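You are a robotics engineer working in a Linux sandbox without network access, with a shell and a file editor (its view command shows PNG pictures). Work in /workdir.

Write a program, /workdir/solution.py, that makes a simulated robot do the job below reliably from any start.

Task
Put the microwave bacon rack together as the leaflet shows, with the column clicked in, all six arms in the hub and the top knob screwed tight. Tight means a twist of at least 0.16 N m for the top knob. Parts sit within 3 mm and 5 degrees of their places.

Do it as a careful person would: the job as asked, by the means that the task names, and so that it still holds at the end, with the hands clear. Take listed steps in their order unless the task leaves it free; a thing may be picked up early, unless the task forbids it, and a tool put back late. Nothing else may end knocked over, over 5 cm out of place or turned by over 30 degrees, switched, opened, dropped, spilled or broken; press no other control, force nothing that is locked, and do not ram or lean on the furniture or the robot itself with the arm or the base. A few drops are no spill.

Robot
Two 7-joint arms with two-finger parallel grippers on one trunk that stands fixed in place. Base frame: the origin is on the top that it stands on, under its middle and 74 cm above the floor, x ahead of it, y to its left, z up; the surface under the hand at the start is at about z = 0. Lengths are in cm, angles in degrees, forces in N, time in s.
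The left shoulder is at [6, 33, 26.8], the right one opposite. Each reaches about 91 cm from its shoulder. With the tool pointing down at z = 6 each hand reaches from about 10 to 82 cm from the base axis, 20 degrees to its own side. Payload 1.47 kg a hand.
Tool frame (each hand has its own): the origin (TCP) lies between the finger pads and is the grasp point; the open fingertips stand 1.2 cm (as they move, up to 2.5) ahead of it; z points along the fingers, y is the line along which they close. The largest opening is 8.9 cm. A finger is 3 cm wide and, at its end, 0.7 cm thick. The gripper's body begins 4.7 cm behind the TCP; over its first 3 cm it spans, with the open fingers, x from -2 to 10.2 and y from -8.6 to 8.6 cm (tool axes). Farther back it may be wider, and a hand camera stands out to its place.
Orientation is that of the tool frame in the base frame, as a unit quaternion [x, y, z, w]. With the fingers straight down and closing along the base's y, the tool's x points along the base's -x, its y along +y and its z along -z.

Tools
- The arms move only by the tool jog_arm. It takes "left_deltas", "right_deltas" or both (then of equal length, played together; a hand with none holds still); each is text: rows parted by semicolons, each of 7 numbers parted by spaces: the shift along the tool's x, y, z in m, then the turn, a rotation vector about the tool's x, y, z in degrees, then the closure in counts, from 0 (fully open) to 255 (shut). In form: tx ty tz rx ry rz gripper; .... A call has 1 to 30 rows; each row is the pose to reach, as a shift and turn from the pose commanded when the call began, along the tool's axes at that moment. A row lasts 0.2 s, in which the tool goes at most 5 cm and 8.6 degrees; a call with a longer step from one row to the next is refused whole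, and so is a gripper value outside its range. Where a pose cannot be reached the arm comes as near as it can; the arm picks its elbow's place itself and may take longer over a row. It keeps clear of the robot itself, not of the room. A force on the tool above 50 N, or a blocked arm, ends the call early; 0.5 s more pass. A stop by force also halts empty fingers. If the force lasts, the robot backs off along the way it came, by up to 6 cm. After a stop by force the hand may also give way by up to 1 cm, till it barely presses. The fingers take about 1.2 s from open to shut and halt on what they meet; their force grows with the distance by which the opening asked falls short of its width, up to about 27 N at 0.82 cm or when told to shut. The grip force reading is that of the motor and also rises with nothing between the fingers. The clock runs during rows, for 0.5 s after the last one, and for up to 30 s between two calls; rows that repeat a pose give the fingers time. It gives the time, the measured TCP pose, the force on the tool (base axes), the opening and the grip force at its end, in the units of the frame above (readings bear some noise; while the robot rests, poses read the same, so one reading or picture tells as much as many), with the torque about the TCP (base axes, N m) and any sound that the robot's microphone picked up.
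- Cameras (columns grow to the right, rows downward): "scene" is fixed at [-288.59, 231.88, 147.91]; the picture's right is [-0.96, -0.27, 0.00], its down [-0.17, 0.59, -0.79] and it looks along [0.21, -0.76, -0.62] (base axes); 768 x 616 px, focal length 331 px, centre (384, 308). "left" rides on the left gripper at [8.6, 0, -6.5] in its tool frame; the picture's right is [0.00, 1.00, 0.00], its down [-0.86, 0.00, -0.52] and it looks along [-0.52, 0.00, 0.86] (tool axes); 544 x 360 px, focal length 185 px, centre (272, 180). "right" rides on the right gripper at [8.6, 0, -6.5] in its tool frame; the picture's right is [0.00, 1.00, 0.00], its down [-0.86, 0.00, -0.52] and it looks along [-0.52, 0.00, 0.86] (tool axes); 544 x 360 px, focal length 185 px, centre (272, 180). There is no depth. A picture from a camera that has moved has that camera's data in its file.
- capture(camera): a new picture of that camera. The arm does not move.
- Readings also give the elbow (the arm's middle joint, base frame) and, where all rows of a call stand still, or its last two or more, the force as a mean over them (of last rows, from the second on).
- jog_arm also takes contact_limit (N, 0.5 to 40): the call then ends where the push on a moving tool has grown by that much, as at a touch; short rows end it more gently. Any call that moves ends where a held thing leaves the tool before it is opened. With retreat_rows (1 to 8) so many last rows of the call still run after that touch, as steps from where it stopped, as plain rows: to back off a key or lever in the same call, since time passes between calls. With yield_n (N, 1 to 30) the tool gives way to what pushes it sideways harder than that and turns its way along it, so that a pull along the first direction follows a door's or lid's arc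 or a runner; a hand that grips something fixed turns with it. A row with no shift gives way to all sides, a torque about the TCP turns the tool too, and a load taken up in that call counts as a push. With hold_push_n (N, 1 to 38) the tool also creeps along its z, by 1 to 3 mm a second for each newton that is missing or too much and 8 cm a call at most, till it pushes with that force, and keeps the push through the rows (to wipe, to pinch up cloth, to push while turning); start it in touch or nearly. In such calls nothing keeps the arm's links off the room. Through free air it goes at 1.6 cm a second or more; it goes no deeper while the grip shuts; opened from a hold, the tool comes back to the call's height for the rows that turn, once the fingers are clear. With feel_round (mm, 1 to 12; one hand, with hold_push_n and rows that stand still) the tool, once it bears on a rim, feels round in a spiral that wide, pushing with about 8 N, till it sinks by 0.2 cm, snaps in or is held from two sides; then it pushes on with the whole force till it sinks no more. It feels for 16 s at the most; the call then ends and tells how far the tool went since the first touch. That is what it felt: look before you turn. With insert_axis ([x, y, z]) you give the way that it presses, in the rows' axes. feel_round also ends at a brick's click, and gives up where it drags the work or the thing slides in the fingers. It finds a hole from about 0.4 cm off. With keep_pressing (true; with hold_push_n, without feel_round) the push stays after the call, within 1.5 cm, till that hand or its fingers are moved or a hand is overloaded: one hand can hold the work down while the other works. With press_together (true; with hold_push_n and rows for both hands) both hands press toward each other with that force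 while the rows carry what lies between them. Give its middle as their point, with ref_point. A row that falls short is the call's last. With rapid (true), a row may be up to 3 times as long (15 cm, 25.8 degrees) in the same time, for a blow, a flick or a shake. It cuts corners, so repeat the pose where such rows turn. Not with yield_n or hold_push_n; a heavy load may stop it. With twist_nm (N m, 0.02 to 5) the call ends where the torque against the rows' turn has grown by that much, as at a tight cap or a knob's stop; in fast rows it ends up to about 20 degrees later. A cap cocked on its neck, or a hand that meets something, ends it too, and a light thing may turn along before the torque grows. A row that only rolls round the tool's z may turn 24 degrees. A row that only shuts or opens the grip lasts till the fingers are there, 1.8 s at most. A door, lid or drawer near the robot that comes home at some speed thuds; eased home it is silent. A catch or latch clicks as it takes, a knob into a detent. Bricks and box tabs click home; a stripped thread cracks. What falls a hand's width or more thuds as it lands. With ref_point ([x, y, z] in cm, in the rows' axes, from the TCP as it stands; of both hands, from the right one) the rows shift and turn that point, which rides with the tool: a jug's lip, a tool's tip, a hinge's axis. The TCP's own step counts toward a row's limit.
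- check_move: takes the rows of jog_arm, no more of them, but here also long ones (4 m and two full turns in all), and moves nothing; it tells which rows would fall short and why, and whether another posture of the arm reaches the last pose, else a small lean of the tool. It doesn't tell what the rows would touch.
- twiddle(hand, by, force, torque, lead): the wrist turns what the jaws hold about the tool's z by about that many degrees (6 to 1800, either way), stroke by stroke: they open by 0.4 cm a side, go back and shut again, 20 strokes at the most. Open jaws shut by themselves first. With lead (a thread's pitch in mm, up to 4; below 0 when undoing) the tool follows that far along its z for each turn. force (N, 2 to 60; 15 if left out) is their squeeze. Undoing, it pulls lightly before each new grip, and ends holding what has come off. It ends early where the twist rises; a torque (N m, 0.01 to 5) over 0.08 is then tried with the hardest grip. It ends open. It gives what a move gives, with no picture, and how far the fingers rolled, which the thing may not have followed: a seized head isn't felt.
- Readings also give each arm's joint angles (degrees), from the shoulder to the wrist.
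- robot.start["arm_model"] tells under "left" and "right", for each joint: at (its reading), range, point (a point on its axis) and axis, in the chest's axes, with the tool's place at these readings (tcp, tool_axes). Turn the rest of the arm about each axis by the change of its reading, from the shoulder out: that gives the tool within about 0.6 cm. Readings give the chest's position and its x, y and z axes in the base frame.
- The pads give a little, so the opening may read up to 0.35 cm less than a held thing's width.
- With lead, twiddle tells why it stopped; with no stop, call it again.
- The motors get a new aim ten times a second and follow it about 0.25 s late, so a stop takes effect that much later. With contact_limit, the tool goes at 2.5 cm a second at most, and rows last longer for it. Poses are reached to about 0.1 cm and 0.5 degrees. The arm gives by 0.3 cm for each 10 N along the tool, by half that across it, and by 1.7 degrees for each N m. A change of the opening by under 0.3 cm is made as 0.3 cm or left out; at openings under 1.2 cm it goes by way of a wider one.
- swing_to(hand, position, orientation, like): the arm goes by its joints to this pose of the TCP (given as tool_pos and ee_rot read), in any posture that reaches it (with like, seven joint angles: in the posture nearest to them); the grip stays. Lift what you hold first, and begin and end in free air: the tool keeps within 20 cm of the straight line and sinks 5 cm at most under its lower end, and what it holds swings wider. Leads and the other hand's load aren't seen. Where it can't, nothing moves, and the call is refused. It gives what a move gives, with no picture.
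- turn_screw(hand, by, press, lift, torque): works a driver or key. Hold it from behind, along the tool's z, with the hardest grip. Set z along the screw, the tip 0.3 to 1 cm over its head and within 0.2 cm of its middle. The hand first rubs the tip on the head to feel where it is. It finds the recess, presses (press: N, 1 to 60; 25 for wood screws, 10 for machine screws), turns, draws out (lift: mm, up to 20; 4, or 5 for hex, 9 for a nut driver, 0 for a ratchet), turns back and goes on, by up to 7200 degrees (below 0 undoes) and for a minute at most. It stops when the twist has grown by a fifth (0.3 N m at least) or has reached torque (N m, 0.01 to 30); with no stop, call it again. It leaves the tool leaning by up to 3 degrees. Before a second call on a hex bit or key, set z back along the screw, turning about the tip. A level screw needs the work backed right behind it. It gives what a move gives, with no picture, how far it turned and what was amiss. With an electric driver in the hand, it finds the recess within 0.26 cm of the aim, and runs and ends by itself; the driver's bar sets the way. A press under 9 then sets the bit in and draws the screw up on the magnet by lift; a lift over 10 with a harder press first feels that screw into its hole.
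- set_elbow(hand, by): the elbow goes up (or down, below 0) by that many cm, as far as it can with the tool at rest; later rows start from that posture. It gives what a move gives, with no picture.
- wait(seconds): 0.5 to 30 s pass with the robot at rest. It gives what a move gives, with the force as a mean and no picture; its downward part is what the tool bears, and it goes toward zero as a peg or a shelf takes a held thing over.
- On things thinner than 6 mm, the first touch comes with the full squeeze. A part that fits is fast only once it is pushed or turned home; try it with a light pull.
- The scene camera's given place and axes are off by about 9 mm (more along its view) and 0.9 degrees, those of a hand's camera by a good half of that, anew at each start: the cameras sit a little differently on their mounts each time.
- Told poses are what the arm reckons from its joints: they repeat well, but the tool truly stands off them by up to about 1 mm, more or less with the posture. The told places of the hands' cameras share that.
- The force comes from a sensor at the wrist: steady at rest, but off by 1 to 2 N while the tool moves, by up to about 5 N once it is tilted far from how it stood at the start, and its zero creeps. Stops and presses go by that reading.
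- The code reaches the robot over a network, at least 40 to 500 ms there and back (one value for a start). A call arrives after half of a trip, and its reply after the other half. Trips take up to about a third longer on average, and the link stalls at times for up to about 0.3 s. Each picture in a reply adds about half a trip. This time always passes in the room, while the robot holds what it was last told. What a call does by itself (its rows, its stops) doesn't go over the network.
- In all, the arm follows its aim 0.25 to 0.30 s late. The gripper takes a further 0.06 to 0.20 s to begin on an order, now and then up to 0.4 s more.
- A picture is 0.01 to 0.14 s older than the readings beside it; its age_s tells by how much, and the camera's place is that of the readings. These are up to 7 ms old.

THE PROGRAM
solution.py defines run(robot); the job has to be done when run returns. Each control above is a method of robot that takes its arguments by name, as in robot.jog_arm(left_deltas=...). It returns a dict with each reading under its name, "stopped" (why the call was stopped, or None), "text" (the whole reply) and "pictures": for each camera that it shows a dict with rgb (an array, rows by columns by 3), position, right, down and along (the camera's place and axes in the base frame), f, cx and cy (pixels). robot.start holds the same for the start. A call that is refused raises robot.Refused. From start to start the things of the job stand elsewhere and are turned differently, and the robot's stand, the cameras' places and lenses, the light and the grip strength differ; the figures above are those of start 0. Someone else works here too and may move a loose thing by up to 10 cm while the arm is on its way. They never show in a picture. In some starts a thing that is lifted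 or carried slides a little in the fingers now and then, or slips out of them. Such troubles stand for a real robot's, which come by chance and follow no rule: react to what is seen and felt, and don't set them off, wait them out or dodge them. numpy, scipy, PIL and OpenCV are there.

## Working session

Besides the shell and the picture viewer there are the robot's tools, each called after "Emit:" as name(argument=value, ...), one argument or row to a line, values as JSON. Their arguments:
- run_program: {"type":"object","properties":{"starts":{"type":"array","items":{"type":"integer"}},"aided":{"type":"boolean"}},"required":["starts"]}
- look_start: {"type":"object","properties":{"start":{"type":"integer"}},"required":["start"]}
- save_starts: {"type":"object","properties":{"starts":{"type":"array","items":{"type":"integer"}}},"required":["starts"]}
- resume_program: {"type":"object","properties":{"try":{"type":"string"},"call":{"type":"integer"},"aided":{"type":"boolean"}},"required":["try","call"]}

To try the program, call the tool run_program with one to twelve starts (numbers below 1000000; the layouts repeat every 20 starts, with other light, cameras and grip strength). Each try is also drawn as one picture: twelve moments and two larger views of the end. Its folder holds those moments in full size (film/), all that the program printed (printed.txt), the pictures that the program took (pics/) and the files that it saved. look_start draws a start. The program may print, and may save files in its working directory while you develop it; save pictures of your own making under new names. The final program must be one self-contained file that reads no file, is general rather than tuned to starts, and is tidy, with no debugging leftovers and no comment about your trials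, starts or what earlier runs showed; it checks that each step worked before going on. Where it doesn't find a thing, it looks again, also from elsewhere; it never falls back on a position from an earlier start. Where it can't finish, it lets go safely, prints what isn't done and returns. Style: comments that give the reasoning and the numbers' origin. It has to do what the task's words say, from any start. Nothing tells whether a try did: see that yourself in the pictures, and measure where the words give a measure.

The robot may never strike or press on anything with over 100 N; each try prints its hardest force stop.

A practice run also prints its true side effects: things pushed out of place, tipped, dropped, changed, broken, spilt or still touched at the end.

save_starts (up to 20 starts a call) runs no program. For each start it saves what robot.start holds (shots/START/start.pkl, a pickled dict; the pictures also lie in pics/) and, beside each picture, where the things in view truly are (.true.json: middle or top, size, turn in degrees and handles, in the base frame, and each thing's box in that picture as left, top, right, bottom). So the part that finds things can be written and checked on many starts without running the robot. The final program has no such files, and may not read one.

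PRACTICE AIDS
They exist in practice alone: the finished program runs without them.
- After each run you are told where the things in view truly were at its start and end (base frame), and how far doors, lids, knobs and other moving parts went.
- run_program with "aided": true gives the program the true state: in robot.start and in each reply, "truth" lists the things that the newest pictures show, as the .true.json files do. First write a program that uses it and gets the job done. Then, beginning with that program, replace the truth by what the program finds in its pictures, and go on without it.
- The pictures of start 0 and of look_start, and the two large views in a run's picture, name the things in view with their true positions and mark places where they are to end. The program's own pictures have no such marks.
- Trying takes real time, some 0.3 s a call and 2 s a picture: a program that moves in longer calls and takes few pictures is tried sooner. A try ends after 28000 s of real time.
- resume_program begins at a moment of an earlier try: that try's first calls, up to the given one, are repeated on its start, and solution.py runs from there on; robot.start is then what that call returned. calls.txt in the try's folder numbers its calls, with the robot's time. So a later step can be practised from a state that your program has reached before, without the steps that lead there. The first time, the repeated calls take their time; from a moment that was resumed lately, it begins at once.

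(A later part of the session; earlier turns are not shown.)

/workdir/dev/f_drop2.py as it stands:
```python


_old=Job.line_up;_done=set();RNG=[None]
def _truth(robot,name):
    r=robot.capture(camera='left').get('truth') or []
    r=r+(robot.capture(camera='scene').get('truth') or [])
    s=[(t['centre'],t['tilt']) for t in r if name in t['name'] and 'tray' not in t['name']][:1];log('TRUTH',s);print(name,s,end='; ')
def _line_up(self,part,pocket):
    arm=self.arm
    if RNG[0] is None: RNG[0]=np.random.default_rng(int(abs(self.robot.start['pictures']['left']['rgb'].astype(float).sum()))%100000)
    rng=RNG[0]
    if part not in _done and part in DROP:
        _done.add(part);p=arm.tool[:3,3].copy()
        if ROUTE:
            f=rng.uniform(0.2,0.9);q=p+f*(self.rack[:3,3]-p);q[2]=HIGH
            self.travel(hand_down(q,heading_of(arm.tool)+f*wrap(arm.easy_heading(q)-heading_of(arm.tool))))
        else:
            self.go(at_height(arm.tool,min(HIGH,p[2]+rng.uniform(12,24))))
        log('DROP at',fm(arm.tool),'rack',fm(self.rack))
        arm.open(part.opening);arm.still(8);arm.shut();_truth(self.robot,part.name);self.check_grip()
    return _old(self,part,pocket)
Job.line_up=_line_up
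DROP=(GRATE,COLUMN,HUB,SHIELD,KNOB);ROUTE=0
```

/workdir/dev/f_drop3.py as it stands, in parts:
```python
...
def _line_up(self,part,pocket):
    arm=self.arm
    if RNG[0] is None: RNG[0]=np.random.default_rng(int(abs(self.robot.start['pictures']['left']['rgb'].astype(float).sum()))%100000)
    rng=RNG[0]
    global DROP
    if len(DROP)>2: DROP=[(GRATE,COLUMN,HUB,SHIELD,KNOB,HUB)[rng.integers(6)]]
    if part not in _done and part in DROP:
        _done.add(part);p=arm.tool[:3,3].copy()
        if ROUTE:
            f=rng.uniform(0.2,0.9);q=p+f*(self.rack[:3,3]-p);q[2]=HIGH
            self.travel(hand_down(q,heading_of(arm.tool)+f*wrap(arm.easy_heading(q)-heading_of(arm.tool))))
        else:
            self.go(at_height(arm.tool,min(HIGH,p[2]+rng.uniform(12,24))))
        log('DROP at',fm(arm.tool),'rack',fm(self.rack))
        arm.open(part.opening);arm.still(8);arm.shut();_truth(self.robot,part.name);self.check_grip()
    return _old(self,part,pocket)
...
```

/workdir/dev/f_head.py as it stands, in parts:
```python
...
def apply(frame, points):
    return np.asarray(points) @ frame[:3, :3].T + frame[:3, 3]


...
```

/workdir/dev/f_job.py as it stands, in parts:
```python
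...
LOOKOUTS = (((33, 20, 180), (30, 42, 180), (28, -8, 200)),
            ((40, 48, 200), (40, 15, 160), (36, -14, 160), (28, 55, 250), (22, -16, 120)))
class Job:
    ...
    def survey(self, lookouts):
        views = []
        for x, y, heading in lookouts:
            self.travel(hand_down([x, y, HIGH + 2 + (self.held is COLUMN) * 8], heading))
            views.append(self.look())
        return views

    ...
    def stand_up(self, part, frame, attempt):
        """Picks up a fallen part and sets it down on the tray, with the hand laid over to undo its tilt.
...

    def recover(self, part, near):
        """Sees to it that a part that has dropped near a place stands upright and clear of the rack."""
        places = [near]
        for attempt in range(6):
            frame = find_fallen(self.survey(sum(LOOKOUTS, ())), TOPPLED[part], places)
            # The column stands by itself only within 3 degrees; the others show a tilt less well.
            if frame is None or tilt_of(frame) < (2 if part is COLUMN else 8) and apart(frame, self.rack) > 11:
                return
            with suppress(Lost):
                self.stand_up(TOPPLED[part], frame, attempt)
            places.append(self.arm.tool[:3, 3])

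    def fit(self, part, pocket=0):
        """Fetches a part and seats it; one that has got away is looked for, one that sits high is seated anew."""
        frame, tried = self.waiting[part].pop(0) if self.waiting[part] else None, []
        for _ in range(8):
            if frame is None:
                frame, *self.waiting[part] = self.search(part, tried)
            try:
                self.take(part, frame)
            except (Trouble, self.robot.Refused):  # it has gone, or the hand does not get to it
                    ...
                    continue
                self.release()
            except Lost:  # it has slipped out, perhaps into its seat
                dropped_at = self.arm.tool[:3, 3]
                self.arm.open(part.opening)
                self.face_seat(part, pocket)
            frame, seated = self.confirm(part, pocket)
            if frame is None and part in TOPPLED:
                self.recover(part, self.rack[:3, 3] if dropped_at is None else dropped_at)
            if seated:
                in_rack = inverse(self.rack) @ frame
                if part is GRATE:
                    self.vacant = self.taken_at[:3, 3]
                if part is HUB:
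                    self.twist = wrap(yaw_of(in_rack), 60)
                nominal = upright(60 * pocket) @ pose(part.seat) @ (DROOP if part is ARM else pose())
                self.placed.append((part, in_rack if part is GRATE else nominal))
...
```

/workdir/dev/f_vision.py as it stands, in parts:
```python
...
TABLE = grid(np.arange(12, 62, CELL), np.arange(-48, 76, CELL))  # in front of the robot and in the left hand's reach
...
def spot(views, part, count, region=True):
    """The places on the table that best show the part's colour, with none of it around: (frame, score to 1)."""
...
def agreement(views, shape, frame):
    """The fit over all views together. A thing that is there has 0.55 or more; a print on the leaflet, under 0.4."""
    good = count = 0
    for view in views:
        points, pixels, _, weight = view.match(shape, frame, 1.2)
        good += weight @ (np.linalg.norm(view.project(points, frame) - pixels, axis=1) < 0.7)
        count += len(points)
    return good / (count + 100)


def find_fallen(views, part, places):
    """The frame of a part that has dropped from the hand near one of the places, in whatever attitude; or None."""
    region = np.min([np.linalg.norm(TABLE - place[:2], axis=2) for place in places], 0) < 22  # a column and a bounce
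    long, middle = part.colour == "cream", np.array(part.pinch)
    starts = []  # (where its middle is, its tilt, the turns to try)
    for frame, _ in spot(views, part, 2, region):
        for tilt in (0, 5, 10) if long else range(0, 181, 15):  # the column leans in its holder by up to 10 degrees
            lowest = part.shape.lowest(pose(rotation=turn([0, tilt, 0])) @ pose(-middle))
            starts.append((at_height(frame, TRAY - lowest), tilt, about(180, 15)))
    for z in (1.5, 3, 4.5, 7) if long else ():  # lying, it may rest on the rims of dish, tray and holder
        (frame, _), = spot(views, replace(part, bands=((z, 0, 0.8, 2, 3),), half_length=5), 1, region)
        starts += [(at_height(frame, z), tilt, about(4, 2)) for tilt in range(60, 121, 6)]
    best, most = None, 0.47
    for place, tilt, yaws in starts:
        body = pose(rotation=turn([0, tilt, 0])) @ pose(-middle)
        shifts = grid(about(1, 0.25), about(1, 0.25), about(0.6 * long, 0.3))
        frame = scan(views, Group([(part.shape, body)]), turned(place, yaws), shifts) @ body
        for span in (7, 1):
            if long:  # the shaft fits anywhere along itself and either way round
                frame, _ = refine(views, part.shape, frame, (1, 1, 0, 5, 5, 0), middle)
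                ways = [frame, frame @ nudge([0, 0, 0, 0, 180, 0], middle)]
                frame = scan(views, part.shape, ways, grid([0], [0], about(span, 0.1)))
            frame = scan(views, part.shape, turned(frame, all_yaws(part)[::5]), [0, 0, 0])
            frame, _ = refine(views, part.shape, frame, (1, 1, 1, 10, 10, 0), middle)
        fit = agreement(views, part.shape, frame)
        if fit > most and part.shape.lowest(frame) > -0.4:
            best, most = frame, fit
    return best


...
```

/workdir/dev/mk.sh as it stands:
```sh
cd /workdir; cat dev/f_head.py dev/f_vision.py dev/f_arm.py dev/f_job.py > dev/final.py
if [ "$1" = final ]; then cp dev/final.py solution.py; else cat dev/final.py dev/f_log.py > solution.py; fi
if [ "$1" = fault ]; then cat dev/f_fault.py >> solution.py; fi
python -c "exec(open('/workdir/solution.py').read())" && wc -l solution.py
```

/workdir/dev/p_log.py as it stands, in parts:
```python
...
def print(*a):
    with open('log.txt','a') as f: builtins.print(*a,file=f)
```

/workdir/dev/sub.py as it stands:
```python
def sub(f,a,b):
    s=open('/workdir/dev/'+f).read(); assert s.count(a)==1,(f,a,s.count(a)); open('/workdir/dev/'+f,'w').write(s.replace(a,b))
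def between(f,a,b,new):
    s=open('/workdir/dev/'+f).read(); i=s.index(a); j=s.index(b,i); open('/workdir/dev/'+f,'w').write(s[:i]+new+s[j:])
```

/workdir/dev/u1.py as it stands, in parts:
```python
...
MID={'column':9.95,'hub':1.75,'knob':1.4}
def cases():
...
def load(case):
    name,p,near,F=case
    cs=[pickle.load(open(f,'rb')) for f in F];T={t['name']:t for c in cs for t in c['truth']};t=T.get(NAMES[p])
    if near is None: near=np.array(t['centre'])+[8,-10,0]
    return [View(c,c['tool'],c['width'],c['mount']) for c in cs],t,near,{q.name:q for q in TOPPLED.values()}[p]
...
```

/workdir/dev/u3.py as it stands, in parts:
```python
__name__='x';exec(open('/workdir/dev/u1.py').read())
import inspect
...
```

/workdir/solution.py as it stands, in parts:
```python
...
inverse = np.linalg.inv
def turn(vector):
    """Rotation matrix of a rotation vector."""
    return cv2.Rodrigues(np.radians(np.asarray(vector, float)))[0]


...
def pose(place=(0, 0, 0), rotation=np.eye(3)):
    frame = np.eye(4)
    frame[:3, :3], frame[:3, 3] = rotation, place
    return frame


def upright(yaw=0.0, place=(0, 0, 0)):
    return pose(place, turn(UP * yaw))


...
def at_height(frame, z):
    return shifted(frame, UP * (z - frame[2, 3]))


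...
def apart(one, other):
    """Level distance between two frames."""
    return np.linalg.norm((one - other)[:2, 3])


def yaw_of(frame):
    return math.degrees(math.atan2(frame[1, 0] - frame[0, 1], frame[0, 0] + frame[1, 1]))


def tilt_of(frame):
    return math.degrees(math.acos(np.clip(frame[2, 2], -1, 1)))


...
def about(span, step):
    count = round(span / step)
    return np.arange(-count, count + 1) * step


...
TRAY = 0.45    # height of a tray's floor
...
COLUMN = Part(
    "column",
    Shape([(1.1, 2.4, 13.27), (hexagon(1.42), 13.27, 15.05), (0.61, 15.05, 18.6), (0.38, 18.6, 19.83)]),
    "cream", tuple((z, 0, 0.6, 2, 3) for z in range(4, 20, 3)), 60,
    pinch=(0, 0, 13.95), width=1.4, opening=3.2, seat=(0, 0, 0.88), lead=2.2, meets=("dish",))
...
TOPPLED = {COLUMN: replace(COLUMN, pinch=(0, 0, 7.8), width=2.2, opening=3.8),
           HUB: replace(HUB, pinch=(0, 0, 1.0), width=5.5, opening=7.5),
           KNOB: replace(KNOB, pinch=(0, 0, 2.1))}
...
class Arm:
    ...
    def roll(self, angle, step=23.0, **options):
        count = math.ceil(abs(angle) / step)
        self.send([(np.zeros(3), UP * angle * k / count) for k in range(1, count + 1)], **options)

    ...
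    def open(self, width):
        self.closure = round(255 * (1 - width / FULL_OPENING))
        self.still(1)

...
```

Emit:
run_program(
  starts=[120,122,124,126,127,129,130,131],
  aided=true,
)

```text
start 120: the program ran to its end; ended at 737 s after 504 calls; force stops 0; side effects: none; picture: runs/039_start120/film.png
truly, at the start (base frame, cm): drip dish middle [32.9, 23.4, 1.5], turned 82.0 degrees; round grate middle [35.0, 57.1, 1.6], turned -88.0 degrees; rack hub middle [29.8, 42.9, 2.2], turned -88.0 degrees; rack arm middle [44.2, -19.0, 2.1], turned -89.0 degrees; rack arm middle [40.2, -19.1, 2.1], turned -89.0 degrees; rack arm middle [36.2, -19.1, 2.1], turned -89.0 degrees; rack arm middle [32.2, -19.1, 2.1], turned -89.0 degrees; rack arm middle [28.2, -19.2, 2.1], turned -89.0 degrees; rack arm middle [24.2, -19.2, 2.1], turned -89.0 degrees; splatter shield middle [34.1, -4.8, 2.5], turned -89.0 degrees; rack column middle [40.3, 42.5, 10.4], turned -88.0 degrees; top knob middle [22.4, 49.5, 1.8], turned -88.0 degrees; second bacon rack tray middle [34.1, -9.4, 1.0], turned -89.0 degrees; bacon rack leaflet middle [58.5, 29.1, 13.3], turned -84.0 degrees
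truly, at the end (base frame, cm): drip dish middle [32.9, 23.4, 1.5], turned 82.0 degrees; round grate middle [32.9, 23.3, 2.0], turned -157.0 degrees; rack hub middle [32.9, 23.4, 15.8], turned -157.0 degrees; rack arm middle [37.5, 25.3, 16.0], turned 23.0 degrees; rack arm middle [36.9, 20.4, 16.0], turned -37.0 degrees; rack arm middle [29.0, 26.3, 16.0], turned 143.0 degrees; rack arm middle [32.4, 18.5, 16.0], turned -97.0 degrees; rack arm middle [28.4, 21.4, 16.0], turned -157.0 degrees; splatter shield middle [32.9, 23.4, 17.6], turned -55.0 degrees; rack column middle [32.9, 23.4, 10.8], turned -97.0 degrees; top knob middle [29.5, 26.1, 19.9], turned 19.0 degrees; second bacon rack tray middle [34.1, -9.4, 1.0], turned -89.0 degrees
knob [([32.9, 57.0, 1.8], 180)]; Stopped: no knob is to be seen standing on the table. Not done: the knob, tightening the knob.
VERDICT gra 0.10/0.0/t0 col 0.00/0.0/t0 hub 0.00/0.0/t0 shi 0.00/0.0/t0 kno 4.34/-1.2/t180 | 5 arms off 0.19 tilt 3 | hub yaw [1.0]

start 122: the program ran to its end; ended at 1060 s after 653 calls; force stops 0; side effects: none; picture: runs/039_start122/film.png
truly, at the start (base frame, cm): drip dish middle [36.5, 19.9, 1.5], turned 0.0 degrees; round grate middle [36.1, 53.7, 1.7], turned -90.0 degrees; rack hub middle [30.5, 39.7, 2.2], turned -90.0 degrees; rack arm middle [42.9, -18.8, 2.1], turned -94.0 degrees; rack arm middle [38.9, -18.5, 2.1], turned -94.0 degrees; rack arm middle [34.9, -18.2, 2.1], turned -94.0 degrees; rack arm middle [31.0, -18.0, 2.1], turned -94.0 degrees; rack arm middle [27.0, -17.7, 2.1], turned -94.0 degrees; splatter shield middle [33.9, -3.8, 2.5], turned -94.0 degrees; rack column middle [41.0, 39.0, 10.4], turned -90.0 degrees; bacon rack leaflet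 middle [60.9, 20.7, 13.3], turned -89.0 degrees; second bacon rack tray middle [33.6, -8.4, 1.0], turned -94.0 degrees; first bacon rack tray middle [32.5, 48.5, 1.3], turned -90.0 degrees
truly, at the end (base frame, cm): drip dish middle [36.6, 19.9, 1.5], turned -1.0 degrees; round grate middle [36.5, 19.8, 2.0], turned -151.0 degrees; rack hub middle [36.6, 19.9, 15.8], turned -121.0 degrees; rack arm middle [39.2, 24.1, 16.0], turned 59.0 degrees; rack arm middle [41.5, 19.7, 16.0], turned -1.0 degrees; rack arm middle [31.7, 20.0, 16.0], turned 179.0 degrees; rack arm middle [34.2, 24.2, 16.0], turned 119.0 degrees; rack arm middle [39.0, 15.5, 16.0], turned -61.0 degrees; rack arm middle [34.0, 15.6, 16.0], turned -121.0 degrees; splatter shield middle [36.5, 19.9, 17.6], turned -56.0 degrees; rack column middle [36.6, 19.9, 10.8], turned -121.0 degrees; top knob middle [36.6, 19.9, 21.1], turned -116.0 degrees; bacon rack leaflet middle [60.9, 20.7, 13.3], turned -89.0 degrees; first bacon rack tray middle [32.9, 48.5, 1.3], turned -88.0 degrees; second bacon rack tray middle [33.6, -8.4, 1.0], turned -94.0 degrees
knob [([34.2, 38.6, 1.8], 180)]; The rack is together and the knob is tight.
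VERDICT gra 0.14/0.0/t0 col 0.00/0.0/t0 hub 0.00/0.0/t0 shi 0.10/0.0/t0 kno 0.00/0.0/t0 | 6 arms off 0.13 tilt 3 | hub yaw [0.0]

start 124: the program ran to its end; ended at 1139 s after 669 calls; force stops 0; side effects: none; picture: runs/039_start124/film.png
truly, at the start (base frame, cm): drip dish middle [26.5, 24.6, 1.5], turned 104.0 degrees; round grate middle [36.1, 58.7, 1.7], turned -90.0 degrees; rack hub middle [30.5, 44.7, 2.2], turned -90.0 degrees; rack arm middle [43.1, -16.9, 2.1], turned -85.0 degrees; rack arm middle [39.1, -17.2, 2.1], turned -85.0 degrees; rack arm middle [35.1, -17.5, 2.1], turned -85.0 degrees; rack arm middle [31.1, -17.8, 2.1], turned -85.0 degrees; splatter shield middle [32.0, -3.4, 2.5], turned -85.0 degrees; rack column middle [41.0, 44.0, 10.4], turned -90.0 degrees; second bacon rack tray middle [32.3, -8.0, 1.0], turned -85.0 degrees; bacon rack leaflet middle [61.0, 36.5, 13.3], turned -92.0 degrees; first bacon rack tray middle [32.5, 53.5, 1.3], turned -90.0 degrees
truly, at the end (base frame, cm): drip dish middle [26.6, 24.5, 1.5], turned 104.0 degrees; round grate middle [26.6, 24.5, 2.0], turned -167.0 degrees; rack hub middle [26.6, 24.6, 15.8], turned -135.0 degrees; rack arm middle [30.1, 28.1, 16.0], turned 45.0 degrees; rack arm middle [21.8, 25.9, 16.0], turned 165.0 degrees; rack arm middle [31.4, 23.3, 16.0], turned -15.0 degrees; rack arm middle [25.3, 29.3, 16.0], turned 105.0 degrees; rack arm middle [23.1, 21.1, 16.0], turned -135.0 degrees; rack arm middle [27.9, 19.8, 16.0], turned -75.0 degrees; splatter shield middle [26.6, 24.6, 17.6], turned -57.0 degrees; rack column middle [26.6, 24.5, 10.8], turned -135.0 degrees; top knob middle [26.6, 24.5, 21.1], turned 177.0 degrees; bacon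 rack leaflet middle [61.0, 36.5, 13.3], turned -92.0 degrees; first bacon rack tray middle [32.5, 53.5, 1.3], turned -90.0 degrees; second bacon rack tray middle [32.3, -8.0, 1.0], turned -85.0 degrees
hub [([31.2, 36.2, 2.2], 134)]; The rack is together and the knob is tight.
VERDICT gra 0.00/0.0/t0 col 0.00/0.0/t0 hub 0.10/0.0/t0 shi 0.10/0.0/t0 kno 0.00/0.0/t0 | 6 arms off 0.20 tilt 3 | hub yaw [1.0]

start 126: the program ran to its end; ended at 165 s after 105 calls; force stops 0; side effects: none; picture: runs/039_start126/film.png
truly, at the start (base frame, cm): drip dish middle [36.6, 22.8, 1.5], turned 170.0 degrees; round grate middle [36.6, 55.2, 1.6], turned -91.0 degrees; rack hub middle [30.8, 41.3, 2.1], turned -91.0 degrees; rack arm middle [40.6, -16.1, 2.1], turned -82.0 degrees; rack arm middle [36.7, -16.7, 2.1], turned -82.0 degrees; rack arm middle [32.7, -17.2, 2.1], turned -82.0 degrees; rack arm middle [28.7, -17.8, 2.1], turned -82.0 degrees; rack arm middle [24.8, -18.4, 2.1], turned -82.0 degrees; rack arm middle [20.8, -19.0, 2.1], turned -82.0 degrees; splatter shield middle [28.6, -3.4, 2.5], turned -82.0 degrees; rack column middle [41.3, 40.5, 10.4], turned -91.0 degrees; bacon rack leaflet middle [60.9, 30.3, 13.3], turned -91.0 degrees; second bacon rack tray middle [29.3, -7.9, 1.0], turned -82.0 degrees; first bacon rack tray middle [33.0, 50.1, 1.3], turned -91.0 degrees
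truly, at the end (base frame, cm): drip dish middle [36.6, 22.8, 1.5], turned 170.0 degrees; round grate middle [36.7, 29.4, 4.2], turned -127.0 degrees; rack hub middle [30.8, 41.3, 2.1], turned -91.0 degrees; rack arm middle [40.6, -16.1, 2.1], turned -82.0 degrees; rack arm middle [36.7, -16.7, 2.1], turned -82.0 degrees; rack arm middle [32.7, -17.2, 2.1], turned -82.0 degrees; rack arm middle [28.7, -17.8, 2.1], turned -82.0 degrees; rack arm middle [24.8, -18.4, 2.1], turned -82.0 degrees; rack arm middle [20.8, -19.0, 2.1], turned -82.0 degrees; splatter shield middle [28.6, -3.4, 2.5], turned -82.0 degrees; rack column middle [41.3, 40.5, 10.4], turned -91.0 degrees; second bacon rack tray middle [29.3, -7.9, 1.0], turned -82.0 degrees
grate [([36.7, 29.4, 4.2], 0)]; Stopped: no grate is to be seen standing on the table. Not done: the grate, measuring the socket, the column, the hub, arm 1, arm 2, arm 3, arm 4, arm 5, arm 6, centring the hub, the shield, the knob, tightening the knob.
VERDICT gra 6.60/2.2/t0 col 18.31/-0.4/t0 hub 19.39/-13.7/t0 shi 27.39/-15.1/t0 | 6 arms off 43.38 tilt 0 | hub yaw [-21.0]

start 127: the program ran to its end; ended at 188 s after 124 calls; force stops 0; side effects: none; picture: runs/039_start127/film.png
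truly, at the start (base frame, cm): drip dish middle [36.2, 22.7, 1.5], turned -176.0 degrees; round grate middle [34.6, 56.1, 1.6], turned -83.0 degrees; rack hub middle [30.7, 41.6, 2.1], turned -83.0 degrees; rack arm middle [40.2, -18.0, 2.1], turned -103.0 degrees; rack arm middle [36.3, -17.2, 2.1], turned -103.0 degrees; rack arm middle [32.4, -16.3, 2.1], turned -103.0 degrees; rack arm middle [28.5, -15.4, 2.1], turned -103.0 degrees; rack arm middle [24.6, -14.5, 2.1], turned -103.0 degrees; rack arm middle [20.7, -13.6, 2.1], turned -103.0 degrees; splatter shield middle [33.7, -1.9, 2.5], turned -103.0 degrees; rack column middle [41.2, 42.1, 10.4], turned -83.0 degrees; top knob middle [22.7, 47.4, 1.8], turned -83.0 degrees; second bacon rack tray middle [32.6, -6.4, 1.0], turned -103.0 degrees; bacon rack leaflet middle [59.9, 24.9, 13.3], turned -90.0 degrees
truly, at the end (base frame, cm): drip dish middle [36.2, 22.7, 1.5], turned -176.0 degrees; round grate middle [27.7, 36.4, 3.0], turned -38.0 degrees; rack arm middle [40.2, -18.0, 2.1], turned -103.0 degrees; rack arm middle [36.3, -17.2, 2.1], turned -103.0 degrees; rack arm middle [32.4, -16.3, 2.1], turned -103.0 degrees; rack arm middle [28.5, -15.4, 2.1], turned -103.0 degrees; rack arm middle [24.6, -14.5, 2.1], turned -103.0 degrees; rack arm middle [20.7, -13.6, 2.1], turned -103.0 degrees; splatter shield middle [33.7, -1.9, 2.5], turned -103.0 degrees; rack column middle [41.3, 42.2, 10.4], turned -83.0 degrees; second bacon rack tray middle [32.6, -6.4, 1.0], turned -103.0 degrees
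grate [([27.8, 36.4, 3.0], 166)]; Stopped: no grate is to be seen standing on the table. Not done: the grate, measuring the socket, the column, the hub, arm 1, arm 2, arm 3, arm 4, arm 5, arm 6, centring the hub, the shield, the knob, tightening the knob.
VERDICT gra 16.12/1.0/t168 col 20.16/-0.4/t0 shi 24.73/-15.1/t0 | 6 arms off 39.35 tilt 0 | hub yaw []

start 129: the program ran to its end; ended at 245 s after 165 calls; force stops 0; side effects: none; picture: runs/039_start129/film.png
truly, at the start (base frame, cm): drip dish middle [28.2, 19.2, 1.5], turned 0.0 degrees; round grate middle [30.3, 51.9, 1.6], turned -91.0 degrees; rack hub middle [24.5, 38.0, 2.2], turned -91.0 degrees; rack arm middle [38.2, -20.9, 2.1], turned -94.0 degrees; rack arm middle [34.2, -20.7, 2.1], turned -94.0 degrees; rack arm middle [30.2, -20.4, 2.1], turned -94.0 degrees; rack arm middle [26.2, -20.2, 2.1], turned -94.0 degrees; rack arm middle [22.2, -19.9, 2.1], turned -94.0 degrees; splatter shield middle [29.1, -6.0, 2.5], turned -94.0 degrees; rack column middle [34.9, 37.1, 10.4], turned -91.0 degrees; bacon rack leaflet middle [55.3, 22.1, 13.3], turned -86.0 degrees; second bacon rack tray middle [28.8, -10.6, 1.0], turned -94.0 degrees
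truly, at the end (base frame, cm): drip dish middle [28.2, 19.2, 1.5], turned 0.0 degrees; round grate middle [28.2, 19.2, 2.0], turned -150.0 degrees; rack hub middle [24.4, 38.0, 2.2], turned -91.0 degrees; rack arm middle [38.2, -20.9, 2.1], turned -94.0 degrees; rack arm middle [34.2, -20.7, 2.1], turned -94.0 degrees; rack arm middle [30.2, -20.4, 2.1], turned -94.0 degrees; rack arm middle [26.2, -20.2, 2.1], turned -94.0 degrees; rack arm middle [22.2, -19.9, 2.1], turned -94.0 degrees; rack arm middle [18.2, -19.7, 2.1], turned -94.0 degrees; splatter shield middle [29.1, -6.0, 2.5], turned -94.0 degrees; rack column middle [32.3, 29.9, 10.0], turned -111.0 degrees; second bacon rack tray middle [28.8, -10.6, 1.0], turned -94.0 degrees
column [([32.3, 29.9, 10.0], 0)]; Stopped: no column is to be seen standing on the table. Not done: the column, the hub, arm 1, arm 2, arm 3, arm 4, arm 5, arm 6, centring the hub, the shield, the knob, tightening the knob.
VERDICT gra 0.00/0.0/t0 col 11.46/-0.8/t0 hub 19.18/-13.6/t0 shi 25.22/-15.1/t0 | 6 arms off 40.42 tilt 0 | hub yaw [29.0]

start 130: the program ran to its end; ended at 1006 s after 591 calls; force stops 0; side effects: none; picture: runs/039_start130/film.png
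truly, at the start (base frame, cm): drip dish middle [23.6, 21.3, 1.5], turned -8.0 degrees; round grate middle [31.1, 53.7, 1.7], turned -90.0 degrees; rack hub middle [25.5, 39.7, 2.2], turned -90.0 degrees; rack arm middle [36.5, -20.5, 2.1], turned -96.0 degrees; rack arm middle [32.5, -20.0, 2.1], turned -96.0 degrees; rack arm middle [28.6, -19.6, 2.1], turned -96.0 degrees; rack arm middle [24.6, -19.2, 2.1], turned -96.0 degrees; rack arm middle [20.6, -18.8, 2.1], turned -96.0 degrees; splatter shield middle [28.1, -5.2, 2.5], turned -96.0 degrees; rack column middle [36.0, 39.0, 10.4], turned -90.0 degrees; bacon rack leaflet middle [54.6, 20.9, 13.3], turned -91.0 degrees; second bacon rack tray middle [27.6, -9.8, 1.0], turned -96.0 degrees
truly, at the end (base frame, cm): drip dish middle [23.7, 21.2, 1.5], turned -8.0 degrees; round grate middle [23.8, 21.2, 2.0], turned -158.0 degrees; rack hub middle [23.7, 21.2, 15.8], turned -128.0 degrees; rack arm middle [28.6, 20.5, 16.0], turned -8.0 degrees; rack arm middle [18.8, 22.0, 16.0], turned 172.0 degrees; rack arm middle [25.5, 16.7, 16.0], turned -68.0 degrees; rack arm middle [21.9, 25.8, 16.0], turned 112.0 degrees; rack arm middle [26.7, 25.1, 16.0], turned 52.0 degrees; rack arm middle [20.6, 17.4, 16.0], turned -128.0 degrees; splatter shield middle [23.7, 21.2, 17.6], turned -70.0 degrees; rack column middle [23.7, 21.2, 10.8], turned 52.0 degrees; top knob middle [23.7, 21.2, 21.1], turned 162.0 degrees; bacon rack leaflet middle [54.6, 20.9, 13.3], turned -91.0 degrees; first bacon rack tray middle [27.2, 48.5, 1.3], turned -90.0 degrees; second bacon rack tray middle [27.6, -9.8, 1.0], turned -96.0 degrees
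column [([33.8, 35.7, 2.2], 98)]; The rack is together and the knob is tight.
VERDICT gra 0.10/0.0/t0 col 0.00/0.0/t0 hub 0.00/0.0/t0 shi 0.00/0.0/t0 kno 0.00/0.0/t0 | 6 arms off 0.13 tilt 3 | hub yaw [0.0]

start 131: the program ran to its end; ended at 929 s after 591 calls; force stops 0; side effects: none; picture: runs/039_start131/film.png
truly, at the start (base frame, cm): drip dish middle [23.6, 18.5, 1.5], turned -104.0 degrees; round grate middle [31.3, 53.3, 1.6], turned -90.0 degrees; rack arm middle [37.0, -23.9, 2.1], turned -92.0 degrees; rack arm middle [33.0, -23.8, 2.1], turned -92.0 degrees; rack arm middle [29.0, -23.7, 2.1], turned -92.0 degrees; rack arm middle [25.0, -23.5, 2.1], turned -92.0 degrees; rack arm middle [21.0, -23.4, 2.1], turned -92.0 degrees; rack arm middle [17.0, -23.2, 2.1], turned -92.0 degrees; splatter shield middle [27.5, -9.3, 2.5], turned -92.0 degrees; rack column middle [36.1, 38.5, 10.4], turned -90.0 degrees; bacon rack leaflet middle [54.6, 23.7, 13.3], turned -89.0 degrees; second bacon rack tray middle [27.4, -13.9, 1.0], turned -92.0 degrees
truly, at the end (base frame, cm): drip dish middle [23.7, 18.5, 1.5], turned -104.0 degrees; round grate middle [23.8, 18.4, 2.0], turned -163.0 degrees; rack hub middle [23.7, 18.5, 15.8], turned -164.0 degrees; rack arm middle [28.4, 19.8, 16.0], turned 16.0 degrees; rack arm middle [18.9, 17.1, 16.0], turned -164.0 degrees; rack arm middle [22.5, 13.7, 16.0], turned -104.0 degrees; rack arm middle [20.1, 21.9, 16.0], turned 136.0 degrees; rack arm middle [24.9, 23.3, 16.0], turned 76.0 degrees; rack arm middle [27.2, 15.0, 16.0], turned -44.0 degrees; splatter shield middle [23.7, 18.5, 17.6], turned -69.0 degrees; top knob middle [23.7, 18.5, 21.1], turned 157.0 degrees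; bacon rack leaflet middle [54.6, 23.7, 13.3], turned -89.0 degrees; first bacon rack tray middle [27.6, 48.1, 1.3], turned -90.0 degrees; second bacon rack tray middle [27.4, -13.9, 1.0], turned -92.0 degrees
column [([22.1, 16.9, 4.3], 90)]; The rack is together and the knob is tight.
VERDICT gra 0.14/0.0/t0 hub 0.00/0.0/t0 shi 0.00/0.0/t0 kno 0.00/0.0/t0 | 6 arms off 0.10 tilt 3 | hub yaw [0.0]
```

```bash
cd /workdir; awk '/>fit \(knob\)/,0' runs/039_start120/log.txt | grep -v "^ *pic" | cut -c1-190 | head -70; echo ....; awk '/DROP at/,0' runs/039_start129/log.txt | grep -v "^ *measure\|in_hand\|^ *pic" | cut -c1-190 | head -20; echo ....; grep -A22 "heard: thud" runs/029_start2/log.txt | grep -v "^ *measure\|in_hand\|^ *pic" | cut -c1-190 | head -12
```

```text
>fit (knob)
  measure <22.43 49.50 0.45 y0.0 t0.0> moved 0.13 0.0 fit 0.75
  measure <22.39 49.54 0.45 y0.0 t0.0> moved 0.05 0.0 fit 0.61
  measure <22.28 49.52 0.45 y0.0 t0.0> moved 0.11 0.0 fit 0.60
 take (knob <22.37 49.39 0.45 y0.0 t0.0>)  -> None <22.38 49.55 4.02 y-134.7 t0.9> F[ 0.2 -0.4  1. ] T0.01 w3.20 
DROP at <30.25 30.42 28.01 y-172.5 t0.1> rack <33.01 23.39 0.00 y-37.0 t0.0>
   TEXT heard: thud
TRUTH [([32.9, 57.0, 1.8], 180)]
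  measure <32.99 23.35 0.00 y-37.0 t0.0> moved 0.04 -0.0 fit 0.65
 inspect (knob 0)  -> (None None) twist 0.4
  measure <32.98 23.33 0.00 y-37.0 t0.0> moved 0.02 -0.0 fit 0.66
 inspect (knob 0)  -> (None None) twist 0.4
  measure <33.01 23.46 0.00 y-37.0 t0.0> moved 0.14 -0.0 fit 0.55
 inspect (knob 0)  -> (None None) twist 0.4
 >recover (knob [30.25 30.42 28.  ])
  find_fallen (() knob ([30.25 30.42 28.  ]))  -> None 
 >search (knob ())
  find (() knob 1)  -> (<33.18 55.85 0.45 y0.0 t0.0>) 
  measure <33.19 57.17 0.45 y0.0 t0.0> moved 1.32 0.0 fit 0.82
  measure <33.25 57.36 0.45 y0.0 t0.0> moved 0.20 0.0 fit 0.50
  measure <33.58 57.52 0.45 y0.0 t0.0> moved 0.37 0.0 fit 0.35
 take (knob <33.18 55.85 0.45 y0.0 t0.0>)  -> None <33.23 57.31 3.98 y-138.2 t0.3> F[ 0.2 -0.6  0.6] T0.01 w3.20 
  in_hand (knob <0.40 0.09 3.53 y-138.2 t0.3>)  -> <0.40 0.09 3.51 y-138.2 t0.2> 
  measure <32.94 23.49 0.00 y-37.0 t0.0> moved 0.08 -0.0 fit 0.82
  in_hand (knob <0.40 0.09 3.53 y-138.2 t0.3>)  -> <0.40 0.09 3.52 y-138.2 t0.2> 
  measure <32.92 23.49 0.00 y-37.0 t0.0> moved 0.02 -0.0 fit 0.86
 line_up (knob 0)  -> <32.56 23.70 23.92 y160.6 t0.2> <32.58 23.69 24.55 y160.5 t0.3> F[ 0.2 -0.7  0.6] T0.01 w3.20 
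  press (6.00 4)  -> None <32.66 23.62 24.21 y160.5 t0.5> F[-0.3  0.5  5.8] T0.01 w3.20 
  press (6.00 4)  -> None <32.66 23.67 24.20 y160.5 t0.5> F[-0.1 -0.2  6.1] T0.01 w3.20 
 lower (<32.56 23.70 23.92 y160.6 t0.2>)  -> 0.28 <32.66 23.67 24.20 y160.5 t0.5> F[-0.1 -0.2  6.1] T0.01 w3.20 
  measure <33.00 23.45 0.00 y-37.0 t0.0> moved 0.09 -0.0 fit 0.63
 inspect (knob 0)  -> (None None) twist 0.4
  measure <33.05 23.08 0.00 y-37.0 t0.0> moved 0.37 -0.0 fit 0.46
 inspect (knob 0)  -> (None None) twist 0.4
  measure <32.95 23.46 0.00 y-37.0 t0.0> moved 0.39 -0.0 fit 0.71
 inspect (knob 0)  -> (None None) twist 0.4
 >recover (knob [32.95 23.46  0.  ])
  find_fallen (() knob ([32.95 23.46  0.  ]))  -> None 
 >search (knob ())
  find (() knob 1)  -> () 
  find (() knob 1)  -> () 
  find (() knob 1)  -> () 
  find (() knob 1)  -> () 
 !search Trouble('no knob is to be seen standing on the table')
!fit Trouble('no knob is to be seen standing on the table')
>withdraw ()
VERDICT gra 0.10/0.0/t0 col 0.00/0.0/t0 hub 0.00/0.0/t0 shi 0.00/0.0/t0 kno 4.34/-1.2/t180 | 5 arms off 0.19 tilt 3 | hub yaw [1.0]
....
DROP at <32.21 29.94 27.99 y175.6 t0.2> rack <28.24 19.21 0.00 y0.6 t0.0>
TRUTH [([32.3, 29.9, 10.0], 0)]
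 inspect (column 0)  -> (None None) twist 0.0
 inspect (column 0)  -> (None None) twist 0.0
 inspect (column 0)  -> (None None) twist 0.0
 >recover (column [32.3  29.96 27.97])
  find_fallen (() column ([32.3  29.96 27.97]))  -> <32.32 29.94 -0.09 y-115.0 t0.3> 
 >search (column ())
  find (() column 1)  -> () 
  find (() column 1)  -> () 
  find (() column 1)  -> () 
  find (() column 1)  -> () 
 !search Trouble('no column is to be seen standing on the table')
!fit Trouble('no column is to be seen standing on the table')
>withdraw ()
VERDICT gra 0.00/0.0/t0 col 11.46/-0.8/t0 hub 19.18/-13.6/t0 shi 25.22/-15.1/t0 | 6 arms off 40.42 tilt 0 | hub yaw [29.0]
....
   TEXT heard: thud
   TEXT stopped (left hand): the held thing left the tool; the commanded pose is now the measured one
 !line_up Lost('the hub has left the fingers')
 inspect (hub 0)  -> (None None) twist 0.0
  >find_rack_again ()
   >search (dish)
    find (() dish 1)  -> (<36.50 19.86 0.00 y-6.0 t0.0>) 
```

```bash
cd /workdir; python - <<'E'
exec(open('dev/sub.py').read())
sub('f_vision.py','''def find_fallen(views, part, places):
    """The frame of a part that has dropped from the hand near one of the places, in whatever attitude; or None."""
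    region = np.min([np.linalg.norm(TABLE - place[:2], axis=2) for place in places], 0) < 22  # a column and a bounce
''','''def find_fallen(views, part, region):
    """The frame of a part that has dropped from the hand into a region of the table, in whatever attitude; or None."""
''')
between('f_job.py','    def recover(self, part, near):','    def fit(self, part, pocket=0):','''    def recover(self, part, place):
        """Sees to it that a part that has dropped at a place stands upright and clear of the rack; gives its frame."""
        near = False
        for attempt in range(6):
            near |= np.linalg.norm(TABLE - place[:2], axis=2) < 22  # a column's length and a bounce
            views = self.survey(sum(LOOKOUTS, ()))
            frame = find_fallen(views, TOPPLED[part], near)
            if frame is None:  # it may have rolled farther
                frame = find_fallen(views, TOPPLED[part], ~near)
            if frame is None:
                break
            # The column stands by itself only within 3 degrees; the others show a tilt less well.
            if tilt_of(frame) < (2 if part is COLUMN else 8) and apart(frame, self.rack) > 11:
                return upright(yaw_of(frame), frame[:3, 3])
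            with suppress(Lost):
                self.stand_up(TOPPLED[part], frame, attempt)
            place = self.arm.tool[:3, 3]
        return None

''')
sub('f_job.py','''                self.recover(part, self.rack[:3, 3] if dropped_at is None else dropped_at)''','''                frame = self.recover(part, self.rack[:3, 3] if dropped_at is None else dropped_at)''')
E
cat dev/sub.py; grep -n "def recover" -A24 dev/f_job.py; sh dev/mk.sh; cat dev/f_drop2.py >> solution.py
```

```text
def sub(f,a,b):
    s=open('/workdir/dev/'+f).read(); assert s.count(a)==1,(f,a,s.count(a)); open('/workdir/dev/'+f,'w').write(s.replace(a,b))
def between(f,a,b,new):
    s=open('/workdir/dev/'+f).read(); i=s.index(a); j=s.index(b,i); open('/workdir/dev/'+f,'w').write(s[:i]+new+s[j:])
419:    def recover(self, part, place):
420-        """Sees to it that a part that has dropped at a place stands upright and clear of the rack; gives its frame."""
421-        near = False
422-        for attempt in range(6):
423-            near |= np.linalg.norm(TABLE - place[:2], axis=2) < 22  # a column's length and a bounce
424-            views = self.survey(sum(LOOKOUTS, ()))
425-            frame = find_fallen(views, TOPPLED[part], near)
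426-            if frame is None:  # it may have rolled farther
427-                frame = find_fallen(views, TOPPLED[part], ~near)
428-            if frame is None:
429-                break
430-            # The column stands by itself only within 3 degrees; the others show a tilt less well.
431-            if tilt_of(frame) < (2 if part is COLUMN else 8) and apart(frame, self.rack) > 11:
432-                return upright(yaw_of(frame), frame[:3, 3])
433-            with suppress(Lost):
434-                self.stand_up(TOPPLED[part], frame, attempt)
435-            place = self.arm.tool[:3, 3]
436-        return None
437-
438-    def fit(self, part, pocket=0):
439-        """Fetches a part and seats it; one that has got away is looked for, one that sits high is seated anew."""
440-        frame, tried = self.waiting[part].pop(0) if self.waiting[part] else None, []
441-        for _ in range(8):
442-            if frame is None:
443-                frame, *self.waiting[part] = self.search(part, tried)
1481 solution.py
```

```bash
cd /workdir; cat dev/u1.py | head -40; cat dev/ds.py | head -30
```

```text
exec(open('/workdir/dev/ds.py').read())
import time,re
NAMES={'column':'rack column','hub':'rack hub','knob':'top knob'}
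MID={'column':9.95,'hub':1.75,'knob':1.4}
def cases():
    out=[]
    for d in sorted(glob.glob('/workdir/runs/03[4-9]_start*')+glob.glob('/workdir/runs/04*_start*')):
        L=open(d+'/log.txt').read().splitlines();last=0
        for l in L:
            m=re.match(r' *pic (\d+)',l)
            if m: last=int(m[1])
            m=re.match(r' *find_fallen \(\(\) (\w+) \[(.*?)\]',l)
            if m: out.append((d.split('/')[-1]+'/%d'%last,m[1],np.array(m[2].split(),float),[d+'/%03d_survey.pkl'%k for k in range(last-7,last+1)]))
    for d in sorted(glob.glob('/workdir/runs/033_start*'))+['/workdir/runs/031_start73','/workdir/runs/029_start2']:
        F=sorted(glob.glob(d+'/*_survey.pkl'));F=F[3:11] if '031' in d else F[-8:];n=int(d.split('start')[1])
        for p in (['column'] if '031' in d else ['hub'] if '029' in d else NAMES):
            out.append((d.split('/')[-1],p,np.array([x['centre'] for x in layout(n) if x['name']==NAMES[p]][0]) if p=='column' else None,F))
    return out
def load(case):
    name,p,near,F=case
    cs=[pickle.load(open(f,'rb')) for f in F];T={t['name']:t for c in cs for t in c['truth']};t=T.get(NAMES[p])
    if near is None: near=np.array(t['centre'])+[8,-10,0]
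    return [View(c,c['tool'],c['width'],c['mount']) for c in cs],t,near,{q.name:q for q in TOPPLED.values()}[p]
if __name__=='__main__':
    for k,c in enumerate([c for c in cases() if c[1] in sys.argv[2]]):
        if k%2!=int(sys.argv[1]): continue
        V,t,near,part=load(c)
        if t is None: continue
        t0=time.time();f=find_fallen(V,part,near)
        if f is None: print(c[0],part.name,'none');continue
        print(c[0],part.name,'tilt',t['tilt'],'-> %.1f'%tilt_of(f),'err',apply(f,(0,0,MID[part.name]))-t['centre'],'%.0fs'%(time.time()-t0),flush=True)
exec(open('/workdir/dev/ov.py').read())
import json,re,os
LAY=pickle.load(open('/workdir/dev/layouts.pkl','rb'))
def layout(n): return LAY[n%20]
def surveys(lo=18):
    seen={}
    for d in sorted(glob.glob('/workdir/runs/0*_start*')):
        r,n=map(int,re.findall(r'(\d+)_start(\d+)',d)[0])
        if r>=lo and len(glob.glob(d+'/00[012]_survey.pkl'))==3 and glob.glob(d+'/012_*.pkl'): seen[n]=d
    for n,d in sorted(seen.items()):
        mount=pickle.load(open(glob.glob(d+'/012_*.pkl')[0],'rb'))['mount']
        cs=[pickle.load(open(f,'rb')) for f in sorted(glob.glob(d+'/00[012]_survey.pkl'))]
        yield n,d,cs,[View(c,c['tool'],c['width'],mount) for c in cs]
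def arms(T): return [upright(t['yaw'],[*t['centre'][:2],TRAY]) for t in T if t['name']=='rack arm']
```

```bash
cd /workdir; export OMP_NUM_THREADS=1 OPENBLAS_NUM_THREADS=1
cat > dev/u11.py <<'E'
exec(open('/workdir/dev/u1.py').read().split("if __name__")[0].replace(r"(\w+) \[(.*?)\]",r"(\w+) \(?\[(.*?)\]"))
C=[c for c in cases() if c[0][:3] in ('036','037','039')]
seen=set();D=[]
for c in C:
    key=(c[0].split('/')[0],c[1])
    if key not in seen: seen.add(key);D.append(c)
for k,c in enumerate(D):
    if k%2!=int(sys.argv[1]): continue
    V,t,near,part=load(c)
    if t is None: continue
    far=np.linalg.norm(TABLE-np.array(t['centre'][:2]),axis=2)>(14 if part.name=='column' else 6)
    t0=time.time();f=find_fallen(V,part,far);t1=time.time()
    g=find_fallen(V,part,True)
    print(c[0],part.name,t['tilt'],'far:',None if f is None else (f[:3,3].round(1),round(agreement(V,part.shape,f),2)),'%.0fs'%(t1-t0),'all:',None if g is None else (apply(g,(0,0,MID[part.name]))-t['centre']).round(1),flush=True)
E
python dev/u11.py 0 > /tmp/a.txt 2>&1 & python dev/u11.py 1 > /tmp/b.txt 2>&1; wait; cat /tmp/a.txt /tmp/b.txt
```

```text
Still running in the background as job /tmp/bash_jobs.1000/6e05b7f0f82a (pid 11409).
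```

```bash
cat /tmp/a.txt /tmp/b.txt | cut -c1-150
```

```text
036_start10/39 column 0 far: None 41s all: [ 0.1 -0.  -0.2]
036_start10/141 knob 90 far: None 8s all: [0.  0.2 0. ]
036_start11/62 hub 0 far: None 24s all: [ 0.  0. -0.]
036_start12/39 column 0 far: None 46s all: [-0.1  0.1 -0.1]
036_start13/39 column 0 far: None 43s all: [-0.  -0.1 -0.1]
036_start13/145 knob 72 far: (array([10.3, 32.3,  3.2]), np.float64(0.47)) 8s all: [ 0.  -0.1 -0. ]
036_start3/62 hub 0 far: None 24s all: [-0.  0.  0.]
036_start6/39 column 0 far: None 46s all: [ 0.  -0.  -0.1]
036_start6/137 knob 0 far: (array([14.2, 32.1,  1. ]), np.float64(0.48)) 9s all: [ 0.   0.  -0.1]
036_start8/67 hub 0 far: (array([21.7, 19.5,  3.6]), np.float64(0.55)) 23s all: [0. 0. 0.]
036_start9/39 column 95 far: None 43s all: [-0.1  0.1  0.1]
039_start120/85 knob 180 far: None 8s all: [-0.1  0.  -0.1]
039_start124/36 hub 134 far: None 23s all: [0.  0.  0.1]
039_start130/30 column 98 far: None 44s all: [-0.  -0.1 -0. ]
036_start10/62 hub 0 far: (array([15.7, 17.9,  3.9]), np.float64(0.51)) 22s all: [ 0.   0.1 -0. ]
036_start11/39 column 0 far: (array([55.8, 53.5, 13.7]), np.float64(0.49)) 42s all: [ 0.  -0.  -0.1]
036_start11/141 knob 0 far: None 8s all: [ 0.   0.1 -0. ]
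036_start12/62 hub 0 far: (array([13.8, 14.4,  3.8]), np.float64(0.49)) 24s all: [ 0.1  0.  -0.1]
036_start13/62 hub 0 far: (array([28.9, 20.6,  3.4]), np.float64(0.5)) 25s all: [ 0. -0. -0.]
036_start3/39 column 0 far: None 44s all: [ 0.1  0.1 -0.1]
036_start3/139 knob 180 far: (array([27.8, 74.9,  1.2]), np.float64(0.52)) 8s all: [0.  0.  0.1]
036_start6/62 hub 0 far: (array([27.9, 23.3,  3.8]), np.float64(0.51)) 24s all: [ 0.  -0.   0.1]
036_start8/39 column 0 far: None 46s all: [ 0.   0.  -0.1]
036_start8/143 knob 0 far: None 8s all: [-0.   0.1 -0. ]
037_start1/38 hub 0 far: None 23s all: [ 0.1  0.  -0.1]
039_start122/96 knob 180 far: None 8s all: None
039_start129/30 column 0 far: None 42s all: [-0.   0.  -0.1]
039_start131/30 column 90 far: None 42s all: [0.2 0.2 0.2]
```

```bash
cd /workdir; python - <<'E'
exec(open('dev/sub.py').read())
sub('f_vision.py','''def find_fallen(views, part, region):
    """The frame of a part that has dropped from the hand into a region of the table, in whatever attitude; or None."""
''','''def fallen_guesses(views, part, region):
    """How a dropped part may lie in a region of the table: (where its middle is, its tilt, the turns to try)."""
    long = part.colour == "cream"
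    for frame, _ in spot(views, part, 2, region):
        for tilt in (0, 5, 10) if long else range(0, 181, 15):  # the column leans in its holder by up to 10 degrees
            lowest = part.shape.lowest(pose(rotation=turn([0, tilt, 0])) @ inverse(pose(part.pinch)))
            yield at_height(frame, TRAY - lowest), tilt, about(180, 15)
    for z in (1.5, 3, 4.5, 7) if long else ():  # lying, it may rest on the rims of dish, tray and holder
        (frame, _), = spot(views, replace(part, bands=((z, 0, 0.8, 2, 3),), half_length=5), 1, region)
        for tilt in range(60, 121, 6):
            yield at_height(frame, z), tilt, about(4, 2)


def find_fallen(views, part, near):
    """The frame of a dropped part in whatever attitude, or None. It is likely to be in the near region, but may roll."""
''')
between('f_vision.py','''    starts = []  # (where its middle is''','''        body = pose(rotation''','''    best, most = None, 0.47
    for place, tilt, yaws in (*fallen_guesses(views, part, near), *fallen_guesses(views, part, ~near)):
''')
sub('f_vision.py','''"""The frame of a dropped part in whatever attitude, or None. It is likely to be in the near region, but may roll."""''','''"""The frame of a dropped part in whatever attitude, or None. It is likely in the near region, but may roll."""''')
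sub('f_vision.py','''"""The fit over all views together. A thing that is there has 0.55 or more; a print on the leaflet, under 0.4."""''','''"""The fit over all views together. A thing that is there has 0.55 or more; a look-alike, seldom over 0.5."""''')
sub('f_job.py','''            views = self.survey(sum(LOOKOUTS, ()))
            frame = find_fallen(views, TOPPLED[part], near)
            if frame is None:  # it may have rolled farther
                frame = find_fallen(views, TOPPLED[part], ~near)
''','''            frame = find_fallen(self.survey(sum(LOOKOUTS, ())), TOPPLED[part], near)
''')
E
grep -n "def fallen_guesses" -A42 dev/f_vision.py; sh dev/mk.sh; cat dev/f_drop3.py >> solution.py; sed -i 's/(GRATE,COLUMN,HUB,SHIELD,KNOB,HUB)\[rng.integers(6)\]/(COLUMN,COLUMN,HUB,SHIELD,KNOB,HUB)[rng.integers(6)]/' solution.py
```

```text
246:def fallen_guesses(views, part, region):
247-    """How a dropped part may lie in a region of the table: (where its middle is, its tilt, the turns to try)."""
248-    long = part.colour == "cream"
249-    for frame, _ in spot(views, part, 2, region):
250-        for tilt in (0, 5, 10) if long else range(0, 181, 15):  # the column leans in its holder by up to 10 degrees
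251-            lowest = part.shape.lowest(pose(rotation=turn([0, tilt, 0])) @ inverse(pose(part.pinch)))
252-            yield at_height(frame, TRAY - lowest), tilt, about(180, 15)
253-    for z in (1.5, 3, 4.5, 7) if long else ():  # lying, it may rest on the rims of dish, tray and holder
254-        (frame, _), = spot(views, replace(part, bands=((z, 0, 0.8, 2, 3),), half_length=5), 1, region)
255-        for tilt in range(60, 121, 6):
256-            yield at_height(frame, z), tilt, about(4, 2)
257-
258-
259-def find_fallen(views, part, near):
260-    """The frame of a dropped part in whatever attitude, or None. It is likely in the near region, but may roll."""
261-    long, middle = part.colour == "cream", np.array(part.pinch)
262-    best, most = None, 0.47
263-    for place, tilt, yaws in (*fallen_guesses(views, part, near), *fallen_guesses(views, part, ~near)):
264-        body = pose(rotation=turn([0, tilt, 0])) @ pose(-middle)
265-        shifts = grid(about(1, 0.25), about(1, 0.25), about(0.6 * long, 0.3))
266-        frame = scan(views, Group([(part.shape, body)]), turned(place, yaws), shifts) @ body
267-        for span in (7, 1):
268-            if long:  # the shaft fits anywhere along itself and either way round
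269-                frame, _ = refine(views, part.shape, frame, (1, 1, 0, 5, 5, 0), middle)
270-                ways = [frame, frame @ nudge([0, 0, 0, 0, 180, 0], middle)]
271-                frame = scan(views, part.shape, ways, grid([0], [0], about(span, 0.1)))
272-            frame = scan(views, part.shape, turned(frame, all_yaws(part)[::5]), [0, 0, 0])
273-            frame, _ = refine(views, part.shape, frame, (1, 1, 1, 10, 10, 0), middle)
274-        fit = agreement(views, part.shape, frame)
275-        if fit > most and part.shape.lowest(frame) > -0.4:
276-            best, most = frame, fit
277-    return best
278-
279-
280-def in_hand(view, part, grip):
281-    """The held part's frame in the tool's. From the grip it can slide down and turn between the pads."""
282-    base, slides = view.tool @ grip, np.arange(-0.3, 1.5, 0.02)
283-    if part is ARM:
284-        return inverse(view.tool) @ sagged_arm(view, base, slides)
285-    yaws = about(12, 1) if part in (GRATE, HUB) else [0]
286-    change = inverse(base) @ scan([view], part.shape, turned(base, yaws), grid([0], [0], -slides))
287-    spread = 0.03, 0.05, 1, 0.3, 0.5, 5 * (len(yaws) > 1)
288-    frame, _ = refine([view], part.shape, base, spread, part.pinch, [0, 0, change[2, 3], 0, 0, yaw_of(change)])
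1483 solution.py
```

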